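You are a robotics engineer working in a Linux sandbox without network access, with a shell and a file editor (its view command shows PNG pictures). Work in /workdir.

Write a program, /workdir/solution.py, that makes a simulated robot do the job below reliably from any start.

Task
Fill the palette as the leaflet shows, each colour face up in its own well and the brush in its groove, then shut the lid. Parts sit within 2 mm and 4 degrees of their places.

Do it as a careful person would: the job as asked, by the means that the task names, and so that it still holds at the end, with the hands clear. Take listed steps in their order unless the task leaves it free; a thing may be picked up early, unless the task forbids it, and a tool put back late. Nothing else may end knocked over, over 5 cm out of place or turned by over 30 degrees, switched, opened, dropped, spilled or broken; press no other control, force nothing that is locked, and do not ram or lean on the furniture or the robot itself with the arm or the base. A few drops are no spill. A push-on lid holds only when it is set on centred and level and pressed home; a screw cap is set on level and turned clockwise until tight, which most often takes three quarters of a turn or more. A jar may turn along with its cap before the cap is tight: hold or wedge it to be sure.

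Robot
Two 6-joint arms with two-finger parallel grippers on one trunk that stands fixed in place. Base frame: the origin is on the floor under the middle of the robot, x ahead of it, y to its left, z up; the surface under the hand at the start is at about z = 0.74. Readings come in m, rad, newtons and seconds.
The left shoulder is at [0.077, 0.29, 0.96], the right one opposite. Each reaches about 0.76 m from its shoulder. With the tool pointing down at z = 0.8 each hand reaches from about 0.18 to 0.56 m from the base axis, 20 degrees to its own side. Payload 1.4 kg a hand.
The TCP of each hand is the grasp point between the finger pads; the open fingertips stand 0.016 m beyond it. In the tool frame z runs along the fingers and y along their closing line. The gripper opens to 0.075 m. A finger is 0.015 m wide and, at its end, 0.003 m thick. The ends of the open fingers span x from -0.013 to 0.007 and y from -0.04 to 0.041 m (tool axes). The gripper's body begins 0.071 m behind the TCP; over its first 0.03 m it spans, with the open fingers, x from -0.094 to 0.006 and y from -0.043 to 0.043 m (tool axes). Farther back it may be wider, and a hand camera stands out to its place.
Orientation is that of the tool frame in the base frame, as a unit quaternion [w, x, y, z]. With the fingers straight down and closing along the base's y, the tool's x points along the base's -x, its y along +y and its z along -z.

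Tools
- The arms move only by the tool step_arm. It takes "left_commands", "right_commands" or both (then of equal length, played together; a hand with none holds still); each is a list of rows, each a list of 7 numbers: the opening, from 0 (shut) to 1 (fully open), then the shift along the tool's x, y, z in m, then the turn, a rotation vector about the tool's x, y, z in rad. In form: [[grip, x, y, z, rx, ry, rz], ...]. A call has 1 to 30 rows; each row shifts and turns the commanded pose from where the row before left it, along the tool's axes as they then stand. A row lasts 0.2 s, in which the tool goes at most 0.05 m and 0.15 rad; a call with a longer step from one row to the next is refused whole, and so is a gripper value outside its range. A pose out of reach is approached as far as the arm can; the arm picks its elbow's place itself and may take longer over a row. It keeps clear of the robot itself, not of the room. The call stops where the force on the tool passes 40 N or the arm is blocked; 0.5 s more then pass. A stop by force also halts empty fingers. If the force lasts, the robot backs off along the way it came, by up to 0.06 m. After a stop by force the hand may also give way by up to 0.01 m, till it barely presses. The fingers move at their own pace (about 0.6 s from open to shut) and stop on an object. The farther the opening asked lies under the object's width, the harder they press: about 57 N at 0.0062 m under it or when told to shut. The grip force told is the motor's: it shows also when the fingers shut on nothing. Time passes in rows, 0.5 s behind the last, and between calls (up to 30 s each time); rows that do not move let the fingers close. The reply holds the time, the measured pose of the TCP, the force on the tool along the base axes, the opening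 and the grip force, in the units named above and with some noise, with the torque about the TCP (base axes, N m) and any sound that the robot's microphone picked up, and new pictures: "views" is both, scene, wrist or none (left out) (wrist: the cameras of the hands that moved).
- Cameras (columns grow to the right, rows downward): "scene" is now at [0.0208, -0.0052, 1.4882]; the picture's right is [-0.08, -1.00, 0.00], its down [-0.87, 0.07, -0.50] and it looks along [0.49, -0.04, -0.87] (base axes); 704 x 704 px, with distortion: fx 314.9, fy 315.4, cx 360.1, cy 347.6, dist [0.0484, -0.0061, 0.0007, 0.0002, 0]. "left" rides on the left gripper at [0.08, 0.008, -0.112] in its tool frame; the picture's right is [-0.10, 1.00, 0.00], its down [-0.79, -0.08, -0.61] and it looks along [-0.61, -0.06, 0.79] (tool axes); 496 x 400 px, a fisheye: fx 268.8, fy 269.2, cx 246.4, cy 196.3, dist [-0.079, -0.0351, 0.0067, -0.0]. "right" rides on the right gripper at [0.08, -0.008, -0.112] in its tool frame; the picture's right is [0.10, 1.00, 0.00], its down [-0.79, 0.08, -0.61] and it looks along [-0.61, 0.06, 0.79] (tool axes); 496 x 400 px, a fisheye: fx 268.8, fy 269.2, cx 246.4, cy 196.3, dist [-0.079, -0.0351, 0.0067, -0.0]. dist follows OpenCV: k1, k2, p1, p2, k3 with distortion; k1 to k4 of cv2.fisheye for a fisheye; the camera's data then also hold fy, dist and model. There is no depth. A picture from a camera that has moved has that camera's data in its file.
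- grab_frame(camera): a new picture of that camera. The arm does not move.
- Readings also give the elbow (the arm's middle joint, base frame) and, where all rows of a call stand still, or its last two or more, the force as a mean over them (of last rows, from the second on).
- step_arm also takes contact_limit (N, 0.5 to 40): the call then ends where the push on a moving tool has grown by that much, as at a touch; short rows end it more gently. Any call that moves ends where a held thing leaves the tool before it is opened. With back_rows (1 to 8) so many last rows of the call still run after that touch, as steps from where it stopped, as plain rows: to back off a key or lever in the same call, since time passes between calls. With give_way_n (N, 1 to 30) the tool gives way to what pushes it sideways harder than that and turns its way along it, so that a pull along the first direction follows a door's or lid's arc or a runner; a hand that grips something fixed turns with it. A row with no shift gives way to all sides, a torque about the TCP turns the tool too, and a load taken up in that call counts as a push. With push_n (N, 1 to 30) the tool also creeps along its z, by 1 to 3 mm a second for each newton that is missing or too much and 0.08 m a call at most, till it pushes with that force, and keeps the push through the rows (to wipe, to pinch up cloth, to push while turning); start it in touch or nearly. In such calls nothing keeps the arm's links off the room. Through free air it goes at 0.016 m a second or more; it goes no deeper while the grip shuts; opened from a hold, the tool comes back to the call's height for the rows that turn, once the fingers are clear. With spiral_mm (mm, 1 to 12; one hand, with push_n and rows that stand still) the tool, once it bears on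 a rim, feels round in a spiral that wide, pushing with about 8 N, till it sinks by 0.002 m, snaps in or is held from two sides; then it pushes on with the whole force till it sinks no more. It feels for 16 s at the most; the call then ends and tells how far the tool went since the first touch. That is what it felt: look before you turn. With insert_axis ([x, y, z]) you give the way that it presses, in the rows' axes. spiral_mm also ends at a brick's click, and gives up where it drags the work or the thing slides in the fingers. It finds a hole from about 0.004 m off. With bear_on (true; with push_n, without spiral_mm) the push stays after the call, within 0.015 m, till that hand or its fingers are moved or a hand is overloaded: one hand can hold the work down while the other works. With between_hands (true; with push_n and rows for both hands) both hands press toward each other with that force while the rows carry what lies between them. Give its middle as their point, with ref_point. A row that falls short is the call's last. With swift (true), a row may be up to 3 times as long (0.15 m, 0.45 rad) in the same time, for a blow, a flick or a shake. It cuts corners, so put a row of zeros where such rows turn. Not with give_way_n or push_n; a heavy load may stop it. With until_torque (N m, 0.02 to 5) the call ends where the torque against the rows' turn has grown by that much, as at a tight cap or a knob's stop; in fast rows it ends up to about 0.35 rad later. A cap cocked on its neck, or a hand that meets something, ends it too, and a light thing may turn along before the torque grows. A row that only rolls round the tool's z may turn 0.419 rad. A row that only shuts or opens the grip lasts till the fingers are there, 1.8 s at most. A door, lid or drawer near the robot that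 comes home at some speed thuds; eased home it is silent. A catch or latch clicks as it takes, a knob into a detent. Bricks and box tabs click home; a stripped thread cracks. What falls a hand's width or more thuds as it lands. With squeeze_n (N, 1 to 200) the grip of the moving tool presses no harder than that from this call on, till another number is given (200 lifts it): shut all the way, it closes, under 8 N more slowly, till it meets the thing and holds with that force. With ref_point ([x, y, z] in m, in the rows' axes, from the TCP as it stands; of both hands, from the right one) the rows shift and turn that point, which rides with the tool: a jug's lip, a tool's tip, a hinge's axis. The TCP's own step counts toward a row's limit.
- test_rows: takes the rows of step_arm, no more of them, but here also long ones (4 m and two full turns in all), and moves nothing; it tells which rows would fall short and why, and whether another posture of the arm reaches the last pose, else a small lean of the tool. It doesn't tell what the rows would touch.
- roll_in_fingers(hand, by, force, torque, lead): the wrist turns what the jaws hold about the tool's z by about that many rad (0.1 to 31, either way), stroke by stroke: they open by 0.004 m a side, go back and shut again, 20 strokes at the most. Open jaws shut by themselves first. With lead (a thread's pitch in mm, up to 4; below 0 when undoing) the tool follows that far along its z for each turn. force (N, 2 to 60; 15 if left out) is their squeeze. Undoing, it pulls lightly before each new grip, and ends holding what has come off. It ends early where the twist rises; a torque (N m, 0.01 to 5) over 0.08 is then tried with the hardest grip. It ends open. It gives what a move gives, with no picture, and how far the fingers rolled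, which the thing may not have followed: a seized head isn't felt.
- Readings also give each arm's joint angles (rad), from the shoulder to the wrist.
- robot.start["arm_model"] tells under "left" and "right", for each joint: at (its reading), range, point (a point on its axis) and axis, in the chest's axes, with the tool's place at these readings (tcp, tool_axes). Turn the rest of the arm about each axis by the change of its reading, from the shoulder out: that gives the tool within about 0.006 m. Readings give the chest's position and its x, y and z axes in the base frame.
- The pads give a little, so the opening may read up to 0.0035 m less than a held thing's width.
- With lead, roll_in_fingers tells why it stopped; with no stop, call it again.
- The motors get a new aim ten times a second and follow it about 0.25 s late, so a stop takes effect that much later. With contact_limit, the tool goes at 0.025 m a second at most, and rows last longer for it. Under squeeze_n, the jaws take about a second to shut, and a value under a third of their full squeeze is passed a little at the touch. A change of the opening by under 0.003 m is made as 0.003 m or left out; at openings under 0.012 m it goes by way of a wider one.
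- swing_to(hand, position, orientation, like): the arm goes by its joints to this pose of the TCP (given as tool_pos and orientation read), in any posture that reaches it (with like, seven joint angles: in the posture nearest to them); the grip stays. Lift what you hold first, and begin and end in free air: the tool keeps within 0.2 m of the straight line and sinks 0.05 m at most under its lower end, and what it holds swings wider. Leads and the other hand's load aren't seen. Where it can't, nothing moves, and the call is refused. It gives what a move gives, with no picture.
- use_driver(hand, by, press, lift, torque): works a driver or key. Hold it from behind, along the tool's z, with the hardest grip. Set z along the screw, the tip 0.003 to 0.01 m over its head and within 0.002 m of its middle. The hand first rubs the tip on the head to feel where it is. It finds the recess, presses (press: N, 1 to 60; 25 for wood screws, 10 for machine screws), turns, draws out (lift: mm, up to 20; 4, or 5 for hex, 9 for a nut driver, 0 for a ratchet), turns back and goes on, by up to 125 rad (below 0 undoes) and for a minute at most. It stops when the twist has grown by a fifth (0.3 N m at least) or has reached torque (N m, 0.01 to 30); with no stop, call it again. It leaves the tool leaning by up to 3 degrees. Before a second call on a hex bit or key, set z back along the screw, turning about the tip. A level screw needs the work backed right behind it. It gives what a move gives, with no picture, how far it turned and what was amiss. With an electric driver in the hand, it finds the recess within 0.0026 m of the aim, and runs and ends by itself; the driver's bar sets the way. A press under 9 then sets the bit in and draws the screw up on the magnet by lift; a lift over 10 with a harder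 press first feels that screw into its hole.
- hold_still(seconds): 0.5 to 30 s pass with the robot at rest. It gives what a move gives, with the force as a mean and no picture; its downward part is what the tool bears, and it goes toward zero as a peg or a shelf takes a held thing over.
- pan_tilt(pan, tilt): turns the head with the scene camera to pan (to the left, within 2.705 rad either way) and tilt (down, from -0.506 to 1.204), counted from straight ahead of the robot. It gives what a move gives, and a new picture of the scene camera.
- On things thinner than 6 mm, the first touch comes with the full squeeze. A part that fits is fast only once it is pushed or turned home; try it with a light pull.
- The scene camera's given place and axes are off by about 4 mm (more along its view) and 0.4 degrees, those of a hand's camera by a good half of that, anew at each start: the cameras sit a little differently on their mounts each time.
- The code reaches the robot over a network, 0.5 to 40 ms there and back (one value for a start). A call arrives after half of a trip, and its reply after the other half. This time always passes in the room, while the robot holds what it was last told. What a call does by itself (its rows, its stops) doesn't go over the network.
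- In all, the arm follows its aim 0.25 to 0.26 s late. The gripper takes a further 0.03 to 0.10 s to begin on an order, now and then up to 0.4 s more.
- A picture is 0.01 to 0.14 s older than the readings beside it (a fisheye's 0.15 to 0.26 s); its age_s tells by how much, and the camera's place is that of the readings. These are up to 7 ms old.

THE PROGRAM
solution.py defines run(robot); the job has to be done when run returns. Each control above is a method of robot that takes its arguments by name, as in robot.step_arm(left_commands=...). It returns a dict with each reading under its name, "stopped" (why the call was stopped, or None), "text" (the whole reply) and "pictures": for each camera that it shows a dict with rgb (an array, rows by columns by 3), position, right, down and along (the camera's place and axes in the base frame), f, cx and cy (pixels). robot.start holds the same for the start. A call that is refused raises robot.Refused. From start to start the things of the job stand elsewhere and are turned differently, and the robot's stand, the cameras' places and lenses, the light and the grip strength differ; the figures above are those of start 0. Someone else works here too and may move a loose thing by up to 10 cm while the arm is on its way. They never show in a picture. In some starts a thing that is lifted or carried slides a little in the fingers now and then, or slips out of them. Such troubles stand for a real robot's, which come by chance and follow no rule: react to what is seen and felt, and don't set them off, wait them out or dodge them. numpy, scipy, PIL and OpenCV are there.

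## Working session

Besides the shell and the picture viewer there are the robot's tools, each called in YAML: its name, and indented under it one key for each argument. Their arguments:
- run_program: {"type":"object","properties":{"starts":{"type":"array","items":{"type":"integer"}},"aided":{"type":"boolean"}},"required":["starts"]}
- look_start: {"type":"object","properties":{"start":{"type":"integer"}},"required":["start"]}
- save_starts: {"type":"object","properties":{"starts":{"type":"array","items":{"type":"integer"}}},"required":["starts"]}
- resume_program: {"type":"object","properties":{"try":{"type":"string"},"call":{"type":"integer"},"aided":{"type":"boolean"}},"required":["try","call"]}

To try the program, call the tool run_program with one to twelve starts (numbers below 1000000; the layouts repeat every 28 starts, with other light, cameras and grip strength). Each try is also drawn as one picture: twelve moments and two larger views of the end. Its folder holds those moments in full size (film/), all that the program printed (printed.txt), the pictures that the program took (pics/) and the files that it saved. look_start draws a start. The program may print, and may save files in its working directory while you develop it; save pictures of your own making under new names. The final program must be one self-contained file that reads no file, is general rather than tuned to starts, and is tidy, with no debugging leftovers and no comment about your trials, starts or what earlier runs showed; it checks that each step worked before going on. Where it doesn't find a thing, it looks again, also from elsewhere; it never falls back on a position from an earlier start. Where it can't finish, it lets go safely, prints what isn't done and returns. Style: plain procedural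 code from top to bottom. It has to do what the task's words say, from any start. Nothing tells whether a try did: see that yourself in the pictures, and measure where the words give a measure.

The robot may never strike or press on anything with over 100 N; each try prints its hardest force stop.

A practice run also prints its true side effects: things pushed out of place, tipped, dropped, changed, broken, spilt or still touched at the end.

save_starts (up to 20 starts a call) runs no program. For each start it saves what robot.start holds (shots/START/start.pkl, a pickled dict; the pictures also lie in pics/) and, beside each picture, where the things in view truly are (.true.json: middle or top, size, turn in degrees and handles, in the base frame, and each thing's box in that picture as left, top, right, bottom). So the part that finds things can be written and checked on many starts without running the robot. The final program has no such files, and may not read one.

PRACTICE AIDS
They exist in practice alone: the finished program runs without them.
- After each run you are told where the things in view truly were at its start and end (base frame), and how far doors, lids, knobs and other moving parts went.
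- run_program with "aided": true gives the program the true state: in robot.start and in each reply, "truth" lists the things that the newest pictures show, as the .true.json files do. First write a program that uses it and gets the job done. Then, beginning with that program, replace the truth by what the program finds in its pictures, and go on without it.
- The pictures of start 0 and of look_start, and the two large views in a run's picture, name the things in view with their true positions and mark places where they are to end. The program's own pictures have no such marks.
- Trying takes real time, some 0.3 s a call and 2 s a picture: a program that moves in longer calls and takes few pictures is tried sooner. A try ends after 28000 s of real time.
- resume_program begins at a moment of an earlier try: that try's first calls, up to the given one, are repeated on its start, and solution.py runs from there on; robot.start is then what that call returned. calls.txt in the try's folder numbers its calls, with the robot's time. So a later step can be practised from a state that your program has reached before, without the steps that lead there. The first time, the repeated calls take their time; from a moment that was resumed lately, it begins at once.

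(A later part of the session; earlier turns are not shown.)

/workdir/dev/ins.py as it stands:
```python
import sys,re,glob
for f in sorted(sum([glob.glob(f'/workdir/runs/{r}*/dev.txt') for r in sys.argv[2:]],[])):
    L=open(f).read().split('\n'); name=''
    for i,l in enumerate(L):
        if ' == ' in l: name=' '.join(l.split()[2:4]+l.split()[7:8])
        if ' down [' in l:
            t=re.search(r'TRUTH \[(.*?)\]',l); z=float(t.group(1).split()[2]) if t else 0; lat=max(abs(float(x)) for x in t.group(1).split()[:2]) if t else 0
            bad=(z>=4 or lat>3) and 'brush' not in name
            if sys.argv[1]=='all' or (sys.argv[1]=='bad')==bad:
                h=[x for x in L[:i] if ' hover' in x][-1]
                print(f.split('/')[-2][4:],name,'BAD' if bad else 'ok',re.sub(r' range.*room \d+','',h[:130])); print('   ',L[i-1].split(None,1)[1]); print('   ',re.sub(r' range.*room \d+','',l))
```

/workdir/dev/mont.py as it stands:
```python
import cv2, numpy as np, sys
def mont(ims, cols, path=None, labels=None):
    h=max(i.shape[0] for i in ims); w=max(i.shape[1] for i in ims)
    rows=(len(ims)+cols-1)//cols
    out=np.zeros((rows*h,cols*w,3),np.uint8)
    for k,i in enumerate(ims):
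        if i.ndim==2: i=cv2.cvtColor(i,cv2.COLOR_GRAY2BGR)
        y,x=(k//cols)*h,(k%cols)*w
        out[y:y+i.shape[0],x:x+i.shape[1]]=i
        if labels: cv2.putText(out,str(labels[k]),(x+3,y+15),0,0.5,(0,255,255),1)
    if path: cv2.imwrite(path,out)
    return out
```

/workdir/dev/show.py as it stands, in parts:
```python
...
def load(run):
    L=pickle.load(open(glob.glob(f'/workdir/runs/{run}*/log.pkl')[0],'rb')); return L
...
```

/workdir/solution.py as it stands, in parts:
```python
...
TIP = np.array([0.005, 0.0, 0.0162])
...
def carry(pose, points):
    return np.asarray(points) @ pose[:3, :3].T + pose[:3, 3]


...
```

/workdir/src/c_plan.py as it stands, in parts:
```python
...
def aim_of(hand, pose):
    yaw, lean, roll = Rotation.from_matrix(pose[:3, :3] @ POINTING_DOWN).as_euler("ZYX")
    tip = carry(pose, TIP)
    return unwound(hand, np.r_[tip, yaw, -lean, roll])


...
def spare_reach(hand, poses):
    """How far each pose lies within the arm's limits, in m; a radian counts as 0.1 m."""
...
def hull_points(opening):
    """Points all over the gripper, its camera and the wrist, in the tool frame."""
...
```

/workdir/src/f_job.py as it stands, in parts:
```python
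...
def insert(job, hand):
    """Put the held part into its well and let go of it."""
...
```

```bash
cd /workdir && python - <<'E'
import sys; sys.path.insert(0,'dev')
from show import *
ok=[];seen=set()
H=hull_points(0.04)
for run in sorted(glob.glob('runs/01[6-9]*')+glob.glob('runs/020*')):
  L=load(run[5:]); n=0
  for e in L:
    if e['kind']=='view': n=e['n']
    if e['kind']=='call':
        p=carry(e['read'],H); i=p[:,0].argmin()
        if "robot's body" in e['text']:
            k=(run,tuple(p[i].round(2)))
            if k not in seen: seen.add(k); print('BLOCK',run[5:],n,p[i].round(3),H[i].round(3))
        else: ok.append((*p[i],*H[i]))
ok=np.array(ok); ok=ok[np.argsort(ok[:,0])]; s=set()
for r in ok[ok[:,0]<0.18]:
    k=tuple((r[:3]/[.01,.06,.03]).round())
    if k not in s: s.add(k); print('ok',r.round(3))
d=pickle.load(open('shots/1/start.pkl','rb')); print(d.keys()); print(d['text'][-1500:])
E
```

```text
BLOCK 018_start23 141 [ 0.164 -0.048  0.871] [ 0.097  0.024 -0.13 ]
BLOCK 019_start25 18 [0.153 0.    0.872] [ 0.097 -0.024 -0.13 ]
BLOCK 019_start25 40 [0.152 0.026 0.871] [ 0.097 -0.024 -0.13 ]
BLOCK 019_start25 135 [ 0.167 -0.107  0.871] [ 0.097 -0.024 -0.13 ]
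BLOCK 019_start51 217 [0.165 0.137 0.862] [ 0.097  0.024 -0.13 ]
BLOCK 019_start51 226 [0.161 0.019 0.867] [ 0.097  0.024 -0.13 ]
BLOCK 020_start39 165 [0.153 0.161 0.87 ] [ 0.097 -0.024 -0.13 ]
BLOCK 020_start39 174 [0.166 0.018 0.853] [ 0.097  0.024 -0.13 ]
BLOCK 020_start39 183 [0.14  0.161 0.879] [ 0.097  0.024 -0.13 ]
BLOCK 020_start41 16 [0.162 0.085 0.851] [ 0.097 -0.024 -0.13 ]
BLOCK 020_start53 14 [0.165 0.039 0.857] [ 0.097  0.024 -0.13 ]
BLOCK 020_start53 36 [0.164 0.042 0.87 ] [ 0.097  0.024 -0.13 ]
BLOCK 020_start53 167 [ 0.165 -0.066  0.85 ] [ 0.097  0.024 -0.13 ]
BLOCK 020_start53 172 [ 0.166 -0.065  0.851] [ 0.097  0.024 -0.13 ]
BLOCK 020_start53 176 [ 0.165 -0.065  0.851] [ 0.097  0.024 -0.13 ]
BLOCK 020_start72 13 [0.148 0.345 0.932] [ 0.097 -0.024 -0.13 ]
ok [ 0.152  0.161  0.904  0.097 -0.024 -0.13 ]
ok [ 0.152  0.027  0.902  0.097 -0.024 -0.13 ]
ok [ 0.152  0.027  0.874  0.097 -0.024 -0.13 ]
ok [ 0.153  0.162  0.874  0.097 -0.024 -0.13 ]
ok [ 0.153  0.424  1.077  0.097  0.024 -0.13 ]
ok [ 0.154  0.424  1.038  0.097  0.024 -0.095]
ok [ 0.155 -0.426  1.075  0.097 -0.024 -0.13 ]
ok [ 0.155 -0.425  1.042  0.097 -0.024 -0.095]
ok [ 0.155  0.424  1.038  0.097  0.024 -0.095]
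ok [ 0.155 -0.429  1.041  0.097 -0.024 -0.095]
ok [ 0.155  0.429  1.075  0.097  0.024 -0.13 ]
ok [ 0.155 -0.426  1.073  0.097 -0.024 -0.13 ]
ok [ 0.16   0.018  0.903  0.097  0.024 -0.13 ]
ok [ 0.16   0.076  0.907  0.097  0.024 -0.13 ]
ok [ 0.16   0.078  0.874  0.097  0.024 -0.13 ]
ok [ 0.161  0.019  0.867  0.097  0.024 -0.13 ]
ok [ 0.162  0.086  0.85   0.097 -0.024 -0.13 ]
ok [ 0.162 -0.116  0.911  0.097  0.024 -0.13 ]
ok [ 0.163 -0.096  0.871  0.097 -0.024 -0.13 ]
ok [ 0.163 -0.048  0.879  0.097  0.024 -0.13 ]
ok [ 0.164  0.137  0.827  0.097  0.024 -0.13 ]
ok [ 0.165 -0.163  0.871  0.097 -0.024 -0.13 ]
ok [ 0.165  0.038  0.822  0.097  0.024 -0.13 ]
ok [ 0.165  0.137  0.828  0.097  0.024 -0.13 ]
ok [ 0.165 -0.106  0.883  0.097 -0.024 -0.13 ]
ok [ 0.165  0.038  0.856  0.097  0.024 -0.13 ]
ok [ 0.165  0.038  0.834  0.097  0.024 -0.13 ]
ok [ 0.165  0.038  0.824  0.097  0.024 -0.13 ]
ok [ 0.165  0.136  0.856  0.097  0.024 -0.13 ]
ok [ 0.165 -0.065  0.843  0.097  0.024 -0.13 ]
ok [ 0.166 -0.105  0.893  0.097 -0.024 -0.13 ]
ok [ 0.166  0.019  0.885  0.097  0.024 -0.13 ]
ok [ 0.167  0.018  0.854  0.097  0.024 -0.13 ]
ok [ 0.167 -0.065  0.874  0.097  0.024 -0.13 ]
ok [ 0.168 -0.4    1.043  0.097 -0.024 -0.13 ]
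ok [ 0.169  0.411  1.04   0.097  0.024 -0.095]
ok [ 0.174  0.005  0.888  0.097 -0.024 -0.13 ]
ok [ 0.175  0.033  0.877  0.097 -0.024 -0.13 ]
ok [ 0.175  0.034  0.851  0.097 -0.024 -0.13 ]
ok [ 0.175 -0.105  0.847  0.097 -0.024 -0.13 ]
ok [ 0.176 -0.057  0.851  0.097  0.024 -0.13 ]
ok [ 0.176 -0.057  0.87   0.097  0.024 -0.13 ]
ok [ 0.178  0.085  0.887  0.097 -0.024 -0.13 ]
ok [ 0.18   0.122  0.863 -0.094  0.046 -0.101]
dict_keys(['stopped', 'text', 'time_s', 'left_tool_pos', 'left_orientation', 'left_ft_force', 'left_ft_torque', 'left_opening', 'left_gripper_force', 'left_joint angles', 'left_elbow', 'right_tool_pos', 'right_orientation', 'right_ft_force', 'right_ft_torque', 'right_opening', 'right_gripper_force', 'right_joint angles', 'right_elbow', 'chest position', 'chest axes', 'head pan, tilt', 'pictures', 'arm_model'])
time_s: 0.0
left_tool_pos: [0.3105, 0.1223, 0.9569]
left_orientation: [0.0, -0.001, 1.0, -0.003]
left_ft_force: [-0.1, -0.2, 0.6]
left_ft_torque: [0.01, -0.04, 0.0]
left_opening: 0.0751
left_gripper_force: 0.1
left_joint angles: [0.539, 0.274, 0.0, 1.604, 1.26, 1.566, 0.541]
left_elbow: [0.1378, 0.2529, 1.214]
right_tool_pos: [0.3165, -0.1093, 0.9562]
right_orientation: [0.004, -0.001, 1.0, -0.001]
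right_ft_force: [0.4, -0.2, -0.8]
right_ft_torque: [-0.01, 0.02, -0.01]
right_opening: 0.0751
right_gripper_force: 0.1
right_joint angles: [0.567, 0.319, 0.0, 1.546, 1.271, 1.576, 0.565]
right_elbow: [0.147, -0.2451, 1.2109]
chest position: [0.0001, -0.0, 0.9598]
chest axes: [[1.0, 0.0, 0.0], [0.0, 1.0, 0.0], [0.0, 0.0, 1.0]]
head pan, tilt: [-0.113, 1.052]
```

```bash
cd /workdir && cat > dev/calls.py <<'E'
import sys; sys.path.insert(0,'dev')
from show import *
L=load(sys.argv[1]); a,b=int(sys.argv[2]),int(sys.argv[3]); on=False; o=[]
for e in L:
    if e['kind']=='view' and e['n']==b: break
    if e['kind']=='view' and e['n']>=a: on=True; o.append('\n#%d'%e['n'])
    if on and e['kind']=='call':
        o.append('(%.1f %.1f %.1f|%.0f %.0f %.0f)'%(*carry(e['read'],TIP)*1000,*(e['cmd']-e['read'])[:3,3]*1000)+('!' if 'reach' in e['text'] or e['stopped'] else ''))
print(*o)
E
python dev/calls.py 020_start53 143 148; python dev/calls.py 020_start41 10 15; python dev/ins.py all 020 | grep -c BAD;  python dev/ins.py all 020 | grep -c " ok ";  python dev/ins.py bad 020_start39 020_start72 | cut -c1-420; python dev/ins.py bad 020_start53 | grep -v -A2 yellow | head -0; grep -c "TOO DEEP" runs/020*/dev.txt
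```

```text
#143 (572.4 -102.1 772.9|1 2 -1) (572.1 -101.5 768.4|2 3 0) (575.0 -100.3 766.9|0 3 -0) (575.1 -100.4 767.1|-0 3 -0) 
#144 (573.6 -98.0 761.7|1 1 -0) (575.0 -99.8 761.6|-0 2 -2) (574.0 -98.8 760.5|0 1 -2) (574.0 -98.8 760.3|0 1 -2) 
#145 (573.3 -97.0 758.6|1 -2 -1) (575.3 -99.8 759.2|0 -1 -2) (575.2 -99.7 759.1|0 -1 -1) 
#146 (575.0 -100.8 758.9|0 -1 -1) (575.2 -101.2 759.6|-0 -1 -1) (575.2 -101.2 759.5|-0 -1 -1) 
#147 (574.9 -101.3 755.6|-1 -1 -1) (574.6 -100.7 755.9|-0 -2 -3) (574.7 -101.2 755.7|-0 -2 -3) (574.8 -101.9 755.7|-1 -2 -5) (574.8 -101.0 755.7|-1 -2 -6) (574.8 -101.8 755.6|-1 -2 -7) (575.0 -101.2 755.7|-1 -3 -9) (575.2 -101.9 755.6|-2 -4 -9) (575.1 -102.1 755.4|-3 -6 -9) (575.3 -102.3 755.6|-4 -7 -10) (575.3 -102.7 755.5|-5 -9 -9) (574.9 -103.5 754.7|-5 -10 -9) (575.3 -104.3 755.6|-7 -11 -10) (574.7 -106.7 754.9|-7 -11 -9) (574.6 -106.7 754.4|-7 -11 -10) (574.0 -108.2 754.0|-6 -10 -13) (574.3 -108.0 754.4|-6 -10 -13)

#10 (472.9 105.9 774.0|-1 -6 2) (472.1 104.1 767.5|2 -7 6) (476.8 100.8 768.9|-0 -7 4) (476.6 99.1 768.5|-1 -7 3) (477.0 99.1 768.8|-1 -7 3) 
#11 (476.8 98.2 752.6|-3 -5 0) (476.9 98.3 752.4|-3 -5 -2) (477.1 97.8 752.4|-3 -5 -5) (477.2 98.4 752.2|-3 -5 -5) 
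#12 (478.6 100.7 752.8|-1 -2 -1) (478.3 100.5 753.6|-5 -2 0) (477.7 100.8 754.1|-8 -2 1) (475.2 100.8 754.1|-8 -2 2) (472.6 100.8 754.0|-7 -2 3) (472.0 100.9 754.0|-7 -2 3) (472.0 101.3 754.0|-7 -3 4) (471.9 101.2 753.9|-7 -3 5) (471.8 101.3 753.9|-6 -3 6) (469.8 102.8 753.6|-4 -5 7) (467.8 103.4 753.6|-1 -6 8) (467.7 103.3 753.4|-1 -6 8) 
#13 (470.5 102.0 756.8|0 -7 8) (473.5 100.4 759.9|-1 -6 5) (473.2 100.6 759.0|-1 -6 4) (472.8 100.2 758.6|-1 -5 4) (473.5 100.5 758.6|-1 -5 3) (472.7 100.6 755.5|-1 -5 5) (472.8 100.4 756.2|-1 -4 5) (473.4 101.6 756.1|-1 -5 6) (473.2 101.3 756.3|-1 -5 7) (472.9 101.1 756.3|-1 -6 7) (472.9 101.1 756.3|-1 -6 7) 
#14 (471.9 103.1 753.7|0 -5 6) (471.9 102.7 753.8|1 -4 6)
6
30
start39 teal left 0 BAD #101 hover (0.22, 0) [2.85 -0.00 3.58 | 0.5 -13.0 0.2] tip 8.7 F -0.5 [4, 4, 1]
    (3.8 0.0 0.3|0 0 -1) (1.6 -0.7 -1.1|0 1 0) (0.7 -1.0 -2.0|-1 2 2) (-0.6 0.3 -1.2|-2 1 3) (-1.5 0.6 -0.1|-3 1 2) (-2.6 0.7 1.4|-4 0 1) (-2.8 0.1 0.6|-4 1 1) (-3.6 0.2 1.2|-5 0 -0) (-3.8 0.2 1.1|-7 0 -1) P(-3.9 -0.0 0.6|-7 1 -5) L(-5.2 1.3 -1.0|-6 -1 -7)
    #102 down [-3.26 1.61 -2.10 | -0.3 1.2 0.2] tip 3.0 F 2.1 TRUTH [-3.  1.  4.] tilt 2
start39 teal left 0 BAD #105 hover (0.22, 0) [3.17 0.63 6.25 | 0.2 -12.1 0.1] tip 11.1 F 0.1 [6, 5, 3]
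    (2.9 0.3 0.8|-1 0 -3) (0.2 -0.3 -1.5|-1 1 -1) (-0.1 -0.3 -3.7|-3 1 3) (-1.2 0.0 -0.3|-4 1 2) (-1.9 0.1 0.4|-5 1 2) (-3.4 1.0 1.6|-6 -0 0) (-3.5 0.7 1.1|-6 -0 -1) (-5.9 -0.6 0.9|-6 0 -1) P(-5.4 -0.9 -1.1|-6 1 -7) L(-7.5 1.3 -1.0|-4 -1 -10)
    #106 down [-5.69 1.69 -1.99 | 2.0 7.3 0.4] tip 2.8 F 2.3 TRUTH [-6.  3.  4.] tilt 10
start72 purple left 5 BAD #18 hover (0, 0.19) [-0.35 3.55 4.22 | 12.0 1.2 -0.0] tip 4.2 F -0.6 [6, 5, 4]
    (0.2 2.8 1.1|-5 1 -6) (0.5 2.4 0.7|-5 -1 -6) (0.9 1.8 0.4|-6 -3 -7) (0.9 1.0 0.7|-6 -4 -7) (1.1 -0.1 0.8|-7 -5 -8) (0.9 -1.2 0.8|-7 -6 -9) (0.7 -2.8 1.1|-8 -7 -9) P(0.7 -2.8 1.1|-8 -7 -9) L(-1.0 -7.6 -4.5|-6 -2 -10)
    #19 down [1.37 -7.96 -0.60 | 0.2 0.1 0.2] tip 2.4 F 1.3 TRUTH [-7. -2.  4.] tilt 1
runs/020_start39/dev.txt:0
runs/020_start41/dev.txt:1
runs/020_start53/dev.txt:1
runs/020_start72/dev.txt:0
```

```bash
cd /workdir && python - <<'E'
import sys; sys.path.insert(0,'dev')
from show import *
for run in ('020_start39','020_start53'):
  L=load(run); n=0
  for e in L:
    if e['kind']=='view': n=e['n']
    if e['kind']=='call' and "posture" in e['text']:
        h=SimpleNamespace(shoulder=np.array([0.06,0.3 if e['hand']=='left' else -.3,.96]))
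        print(run,n,aim_of(h,e['read']).round(3),aim_of(h,e['cmd']).round(3),spare_reach(h,np.array([e['read'],e['cmd']])).round(4),[l for l in e['text'].split('\n') if 'joint' in l and e['hand'] in l],[l[55:] for l in e['text'].split('\n') if 'reach' in l])
d=pickle.load(open('shots/1/start.pkl','rb')); print([j['range'] for j in d['arm_model']['left']['joints']] if isinstance(d['arm_model']['left'],dict) and 'joints' in d['arm_model']['left'] else d['arm_model']['left'])
E
sed -n '/== yellow/,/#167/p' runs/020_start39/dev.txt | grep -v "^#[0-9]*  \|round\|touch" | cut -c1-170 | head -50
```

```text
020_start39 149 [ 0.555  0.005  0.767 -0.744  0.366 -0.019] [ 0.537  0.013  0.793 -0.737  0.366 -0.026] [0.001 0.016] ['left_joint angles: [0.524, 1.412, 0.0, 0.309, 1.066, 1.475, -0.206]', "left joints allow a turn about the tool's z of: [0.175, -0.698]"] ["n: row 3 (row 3: the arm can't take that pose from this posture; short by 0.007 m and 0.0 rad)"]
020_start39 153 [ 0.563  0.001  0.756 -0.762  0.404 -0.007] [ 0.542  0.021  0.792 -0.759  0.368 -0.023] [0.0031 0.0156] ['left_joint angles: [0.524, 1.379, 0.0, 0.426, 0.944, 1.47, -0.222]', "left joints allow a turn about the tool's z of: [1.745, -2.269]"] ["n: row 1 (row 1: the arm can't take that pose from this posture; short by 0.005 m and 0.052 rad)"]
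020_start53 148 [ 0.571 -0.11   0.764  0.534  0.251  0.037] [ 0.554 -0.119  0.79   0.533  0.245  0.028] [0.0015 0.0155] ['right_joint angles: [0.344, 1.395, 0.0, 0.344, 1.162, 1.487, -0.185]', "right joints allow a turn about the tool's z of: [2.269, -1.92]"] ["an: row 4 (row 4: the arm can't take that pose from this posture; short by 0.008 m and 0.0 rad)"]
{'at': [0.53983, 0.27402, 0.0, 1.60448, 1.2596, 1.56521, 0.5407], 'range': [[-2.58309, 3.01942], [-1.53589, 2.05949], [0.0, 0.0], [0.03491, 3.05433], [-1.53589, 1.53589], [0.03491, 3.10669], [-2.05949, 2.05949]], 'point': [[0.06, 0.3, -0.0409], [0.0771, 0.2897, 0.0], [0.0771, 0.2897, 0.0], [0.1384, 0.253, 0.2542], [0.3543, 0.1237, 0.2371], [0.3884, 0.1032, 0.1633], [0.3545, 0.1233, 0.1278]], 'axis': [[0.0, 0.0, -1.0], [0.5139, 0.8578, 0.0], [0.0, 0.0, 0.0], [0.5139, 0.8578, 0.0], [0.5139, 0.8578, 0.0], [0.8578, -0.5139, 0.0035], [-0.0002, 0.0066, 1.0]], 'slides': [False, False, False, False, False, False, False], 'tcp': [0.3106, 0.1224, -0.0032], 'tool_axes': [[-1.0, -0.0009, -0.0002], [-0.0009, 1.0, -0.0066], [0.0002, -0.0066, -1.0]]}
#133 == yellow right turn 1.6 lean 0 stop [8.8 0.  2.2]
#134 spot yellow 0.98
#134 skew [-3.32 -2.83 -0.74 | 1.0 1.7 -1.2] aim [ 0.51 -0.28  0.79 -0.   -0.    0.  ]
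#138 shut 0.047 [-0.15 2.65 1.81 | 0.6 0.6 0.2] range 0.4
#138 set down at [ 0.314 -0.004] [ 0.31 -0.    0.74 -0.   -0.01 -0.01]
#140 head yellow 1.06 [ 0.324 -0.013]
#140 == yellow left turn 0.0 lean 25  [4.9 0.6 2.2]
#141 spot yellow 0.98
#141 skew [1.93 -3.97 -5.15 | 0.0 0.4 -0.7] aim [ 0.32 -0.01  0.79 -1.57  0.44  0.  ]
#145 shut 0.0288 [0.64 -0.05 -0.21 | 1.0 -0.4 0.8] range 0.5
#146 case skew [-10.02 -4.68 2.19 | 0.5 1.0 -1.2] 0.84 aim [ 0.56 -0.    0.79 -0.83  0.48  0.11] cost 3.3
#148 hover (0.08, 0.11) [1.81 2.72 6.78 | 6.2 -4.3 0.4] tip 9.1 range 2.0 share 0.70 room 49 F 0.9 [5, 3, 2]
#149 case share 0.70
#149 case share 0.69
#150 case skew [-3.53 -6.00 6.80 | 0.6 0.0 -1.5] 0.74 aim [ 0.56  0.    0.79 -0.81  0.49  0.12] cost 3.4
#151 case share 0.39
#152 hover (0.08, 0.11) [2.50 2.05 4.55 | 6.3 -4.7 -0.3] tip 6.8 range 1.8 share 0.71 room 49 F -0.6 [2, 5, 4]
#153 down [0.69 -0.66 -2.45 | -0.1 0.5 -0.3] tip 1.2 range 1.5 share 0.70 room 43 F 0.1 TRUTH [-1. -2.  2.] tilt 1
#154 seated? yellow 1.00 [1.92 -0.48 -1.07 | 0.8 -0.0 -0.0] pinned [ 0.52 -0.34] TRUTH [-0. -1. -1.] tilt 0
#155 head cream 0.90 [ 0.44  -0.292]
#155 == cream right turn 0.0 lean 0 stop [inf 0.3 7.2]
#156 spot cream 0.95
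#156 skew [-4.31 -1.17 7.34 | 0.3 3.6 -1.3] aim [ 0.44 -0.29  0.79 -1.57 -0.    0.  ]
#160 shut 0.029 [1.35 0.42 -0.41 | 0.1 -0.7 0.5] range -5.0
#160 set down at [0.29  0.136] [ 0.29  0.14  0.74 -0.36 -0.01 -0.  ]
#162 head cream 1.02 [0.304 0.123]
#162 == cream left turn 0.0 lean 30  [9.3 0.4 7.2]
#163 spot cream 0.34
#164 head cream 1.02 [0.304 0.123]
#164 == cream left turn 0.0 lean 30  [11.   0.6  7.2]
#165 spot cream 0.46
#165 skew [-9.39 3.36 -1.48 | 0.9 1.7 2.0] aim [ 0.3   0.12  0.79 -0.39  0.52  0.  ]
#166 head cream 1.02 [0.304 0.123]
#166 == cream right turn 0.0 lean 0 stop [12.4  0.4  7.2]
#167 spot cream 0.66
```

```bash
cd /workdir && python dev/show.py 020_start39 "[146,149,151,153,163,165,174,194]" 1 && cp view/a.png view/b.png && python dev/show.py 020_start39 "[162]" 1
```

```text
(no output)
```

View /workdir/view/b.png

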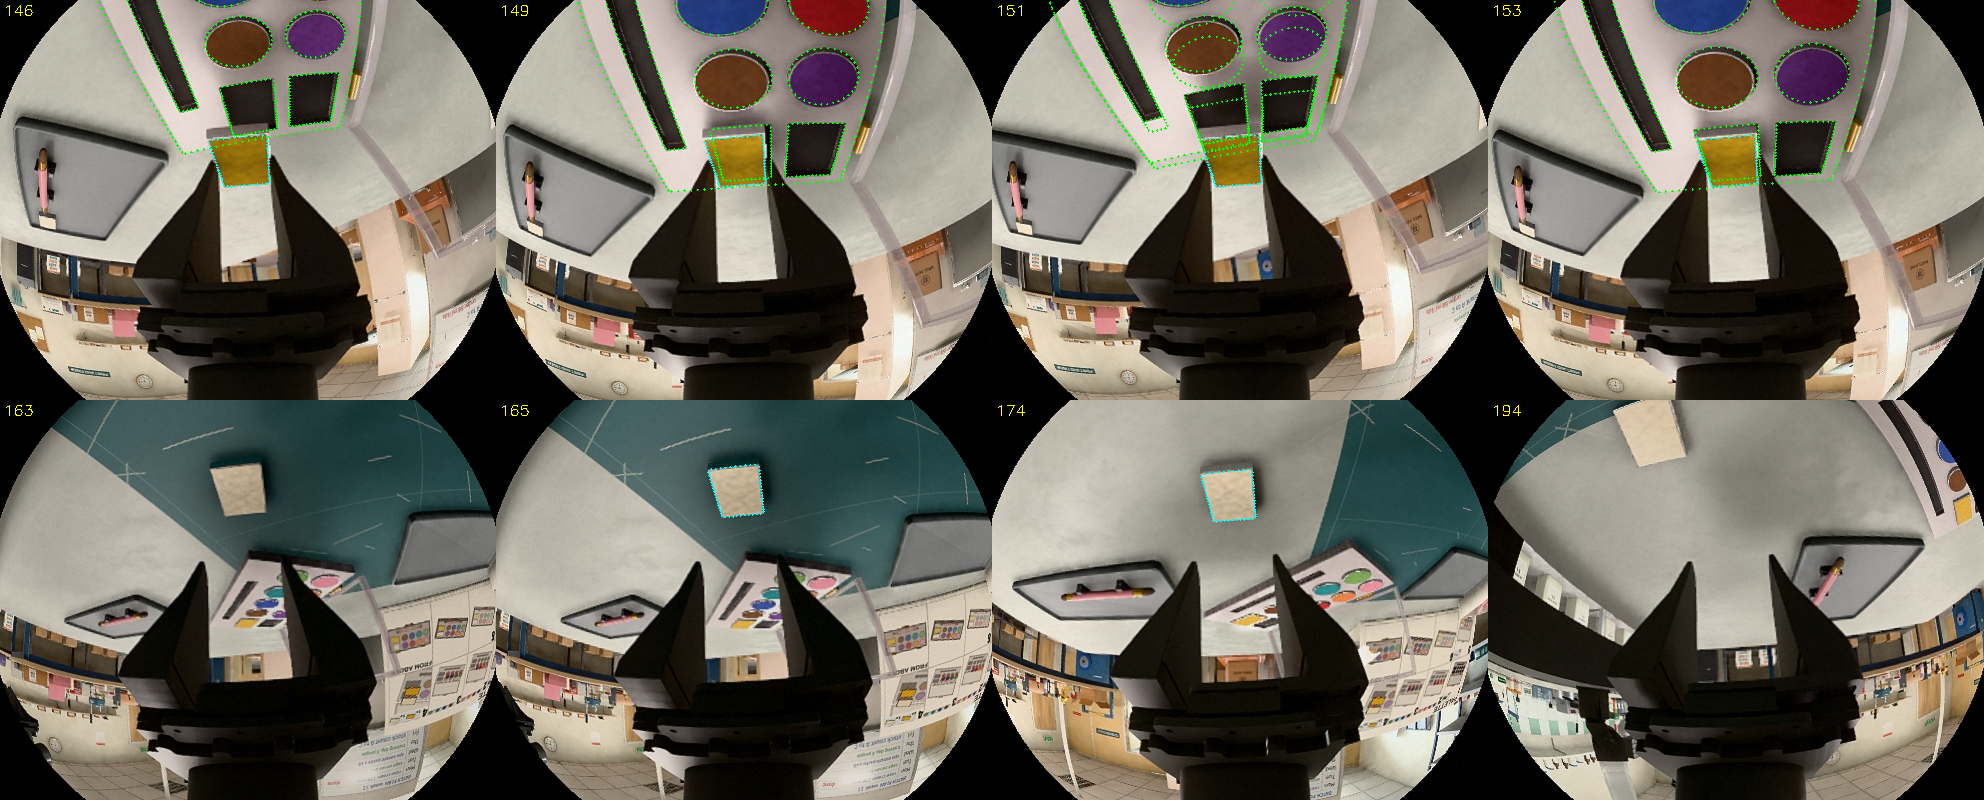

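View /workdir/view/a.png

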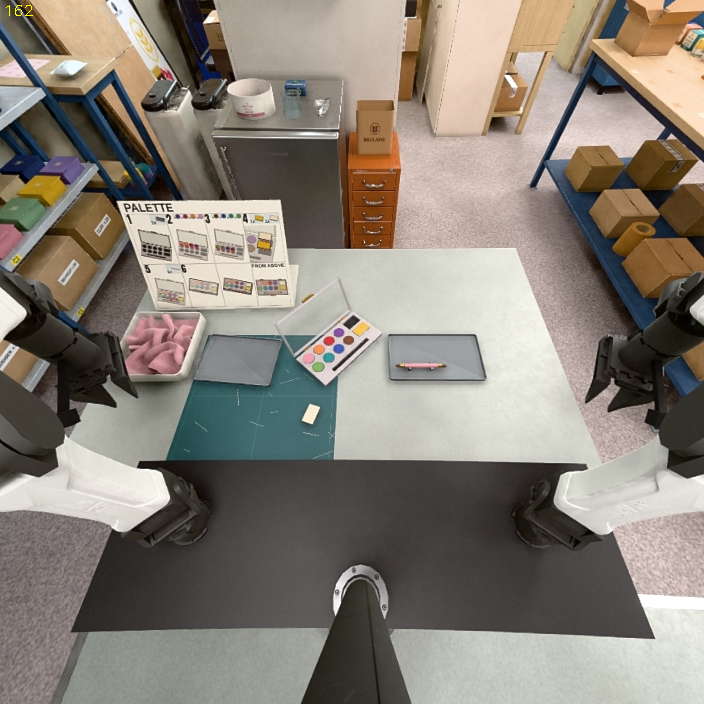

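```bash
cd /workdir && cat > dev/moved.py <<'E'
import sys; sys.path.insert(0,'dev')
from show import *
for run in sys.argv[1:]:
  L=load(run); prev=None; n=0
  for e in L:
    if e['kind']=='view': n=e['n']
    if e['kind']=='call' and e['truth']:
        t=e['truth']; t=t['things'] if isinstance(t,dict) else t
        now=[(x['name'],np.array(x['centre'])) for x in t if 'centre' in x and 'lid' not in x['name']]
        tip=carry(e['read'],TIP)
        if prev:
          for nm,c in prev:
            d=min([np.linalg.norm(c-k) for m,k in now if m==nm] or [0])
            if d>.012 and np.linalg.norm(c-ptip)>.015 and len([1 for m,k in now if m==nm])==len([1 for m,k in prev if m==nm]): print(run,'#%d t=%.0f'%(n,e['t']),nm,c,'moved %.0f'%(d*1000),'tip',tip.round(3),e['hand'])
        prev,ptip=now,tip
E
python dev/moved.py 019_start25 019_start29 019_start44 019_start51 020_start39 020_start41 020_start53 020_start72 | head -30; cat dev/t11.py
```

```text
019_start25 #8 t=42 round colour pan [0.436 0.162 0.748] moved 31 tip [0.435 0.156 0.798] right
019_start29 #102 t=546 round colour pan [ 0.497 -0.225  0.748] moved 58 tip [ 0.501 -0.222  0.771] right
019_start29 #102 t=546 round colour pan [ 0.488 -0.282  0.748] moved 41 tip [ 0.5   -0.223  0.768] right
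019_start44 #14 t=74 round colour pan [0.345 0.027 0.799] moved 143 tip [0.458 0.104 0.787] left
019_start44 #34 t=184 round colour pan [0.276 0.016 0.79 ] moved 161 tip [0.416 0.084 0.784] left
019_start44 #128 t=698 oblong powder pan [ 0.306 -0.126  0.744] moved 28 tip [ 0.297 -0.144  0.777] left
019_start44 #128 t=702 oblong powder pan [ 0.304 -0.124  0.772] moved 213 tip [0.509 0.047 0.802] left
019_start44 #147 t=809 oblong powder pan [ 0.305 -0.127  0.745] moved 31 tip [ 0.297 -0.147  0.779] left
019_start44 #147 t=813 oblong powder pan [ 0.304 -0.126  0.776] moved 283 tip [0.508 0.073 0.791] left
019_start51 #63 t=344 round colour pan [0.504 0.162 0.748] moved 64 tip [0.522 0.178 0.797] left
020_start39 #193 t=1128 oblong powder pan [ 0.327 -0.011  0.744] moved 79 tip [ 0.335 -0.016  0.796] left
020_start39 #194 t=1132 oblong powder pan [0.292 0.06  0.744] moved 21 tip [0.253 0.447 0.93 ] left
020_start41 #8 t=44 palette case [ 0.587 -0.06   0.745] moved 64 tip [ 0.5   -0.048  0.772] right
020_start41 #8 t=44 palette case [ 0.527 -0.038  0.746] moved 29 tip [ 0.501 -0.05   0.767] right
020_start41 #16 t=126 round colour pan [ 0.476 -0.039  0.772] moved 163 tip [0.317 0.096 0.771] left
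020_start41 #16 t=129 round colour pan [0.324 0.111 0.766] moved 22 tip [0.317 0.096 0.771] left
020_start72 #42 t=232 round colour pan [0.266 0.038 0.808] moved 160 tip [0.414 0.082 0.786] left
020_start72 #48 t=268 round colour pan [ 0.49  -0.179  0.748] moved 38 tip [ 0.496 -0.177  0.793] right
020_start72 #129 t=710 oblong powder pan [ 0.305 -0.132  0.744] moved 28 tip [ 0.297 -0.151  0.777] left
020_start72 #129 t=715 oblong powder pan [ 0.304 -0.13   0.772] moved 208 tip [0.509 0.045 0.796] left
020_start72 #149 t=818 oblong powder pan [ 0.307 -0.13   0.744] moved 28 tip [ 0.3   -0.151  0.776] left
020_start72 #149 t=822 oblong powder pan [ 0.306 -0.128  0.772] moved 283 tip [0.509 0.076 0.79 ] left
import sys; sys.path.insert(0,'dev')
from show import *
rng=np.random.default_rng(0)
for run in sys.argv[1:]:
  L=load(run); good=[];bad=[];pitch=[]
  cases=[e for e in L if e['kind']=='case']
  for e in cases[::5]:
    v=getview(L,e['n']); P=parts_()
    for n in e['placed']: P[n].placed=True
    free=v.free.copy()
    for q in L:
        if q['kind']=='part' and q['n']==e['n'] and q['name'] not in e['placed']: blank_out(free,v,carry(q['pose'],body_points(P[q['name']].shape)),2)
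    good.append(fit_case(v,P.values(),e['pose'],(3,1.5,1.5),free)[1])
    for k in range(2):
        d=[(.04*rng.choice([-1,1]),0),(0,.04*rng.choice([-1,1])),rng.normal(0,.015,2)][rng.integers(3)]
        q,s=fit_case(v,P.values(),e['pose']@flat_frame(*d,0),(10,6,3,2,1.5,1.5),free)
        if np.linalg.norm(q[:3,3]-e['pose'][:3,3])>.003: bad.append(s)
  print(run,'good',np.percentile(good,[0,5,25,50]).round(2),'bad',np.percentile(bad,[50,75,95,100]).round(2),len(good),len(bad))
```

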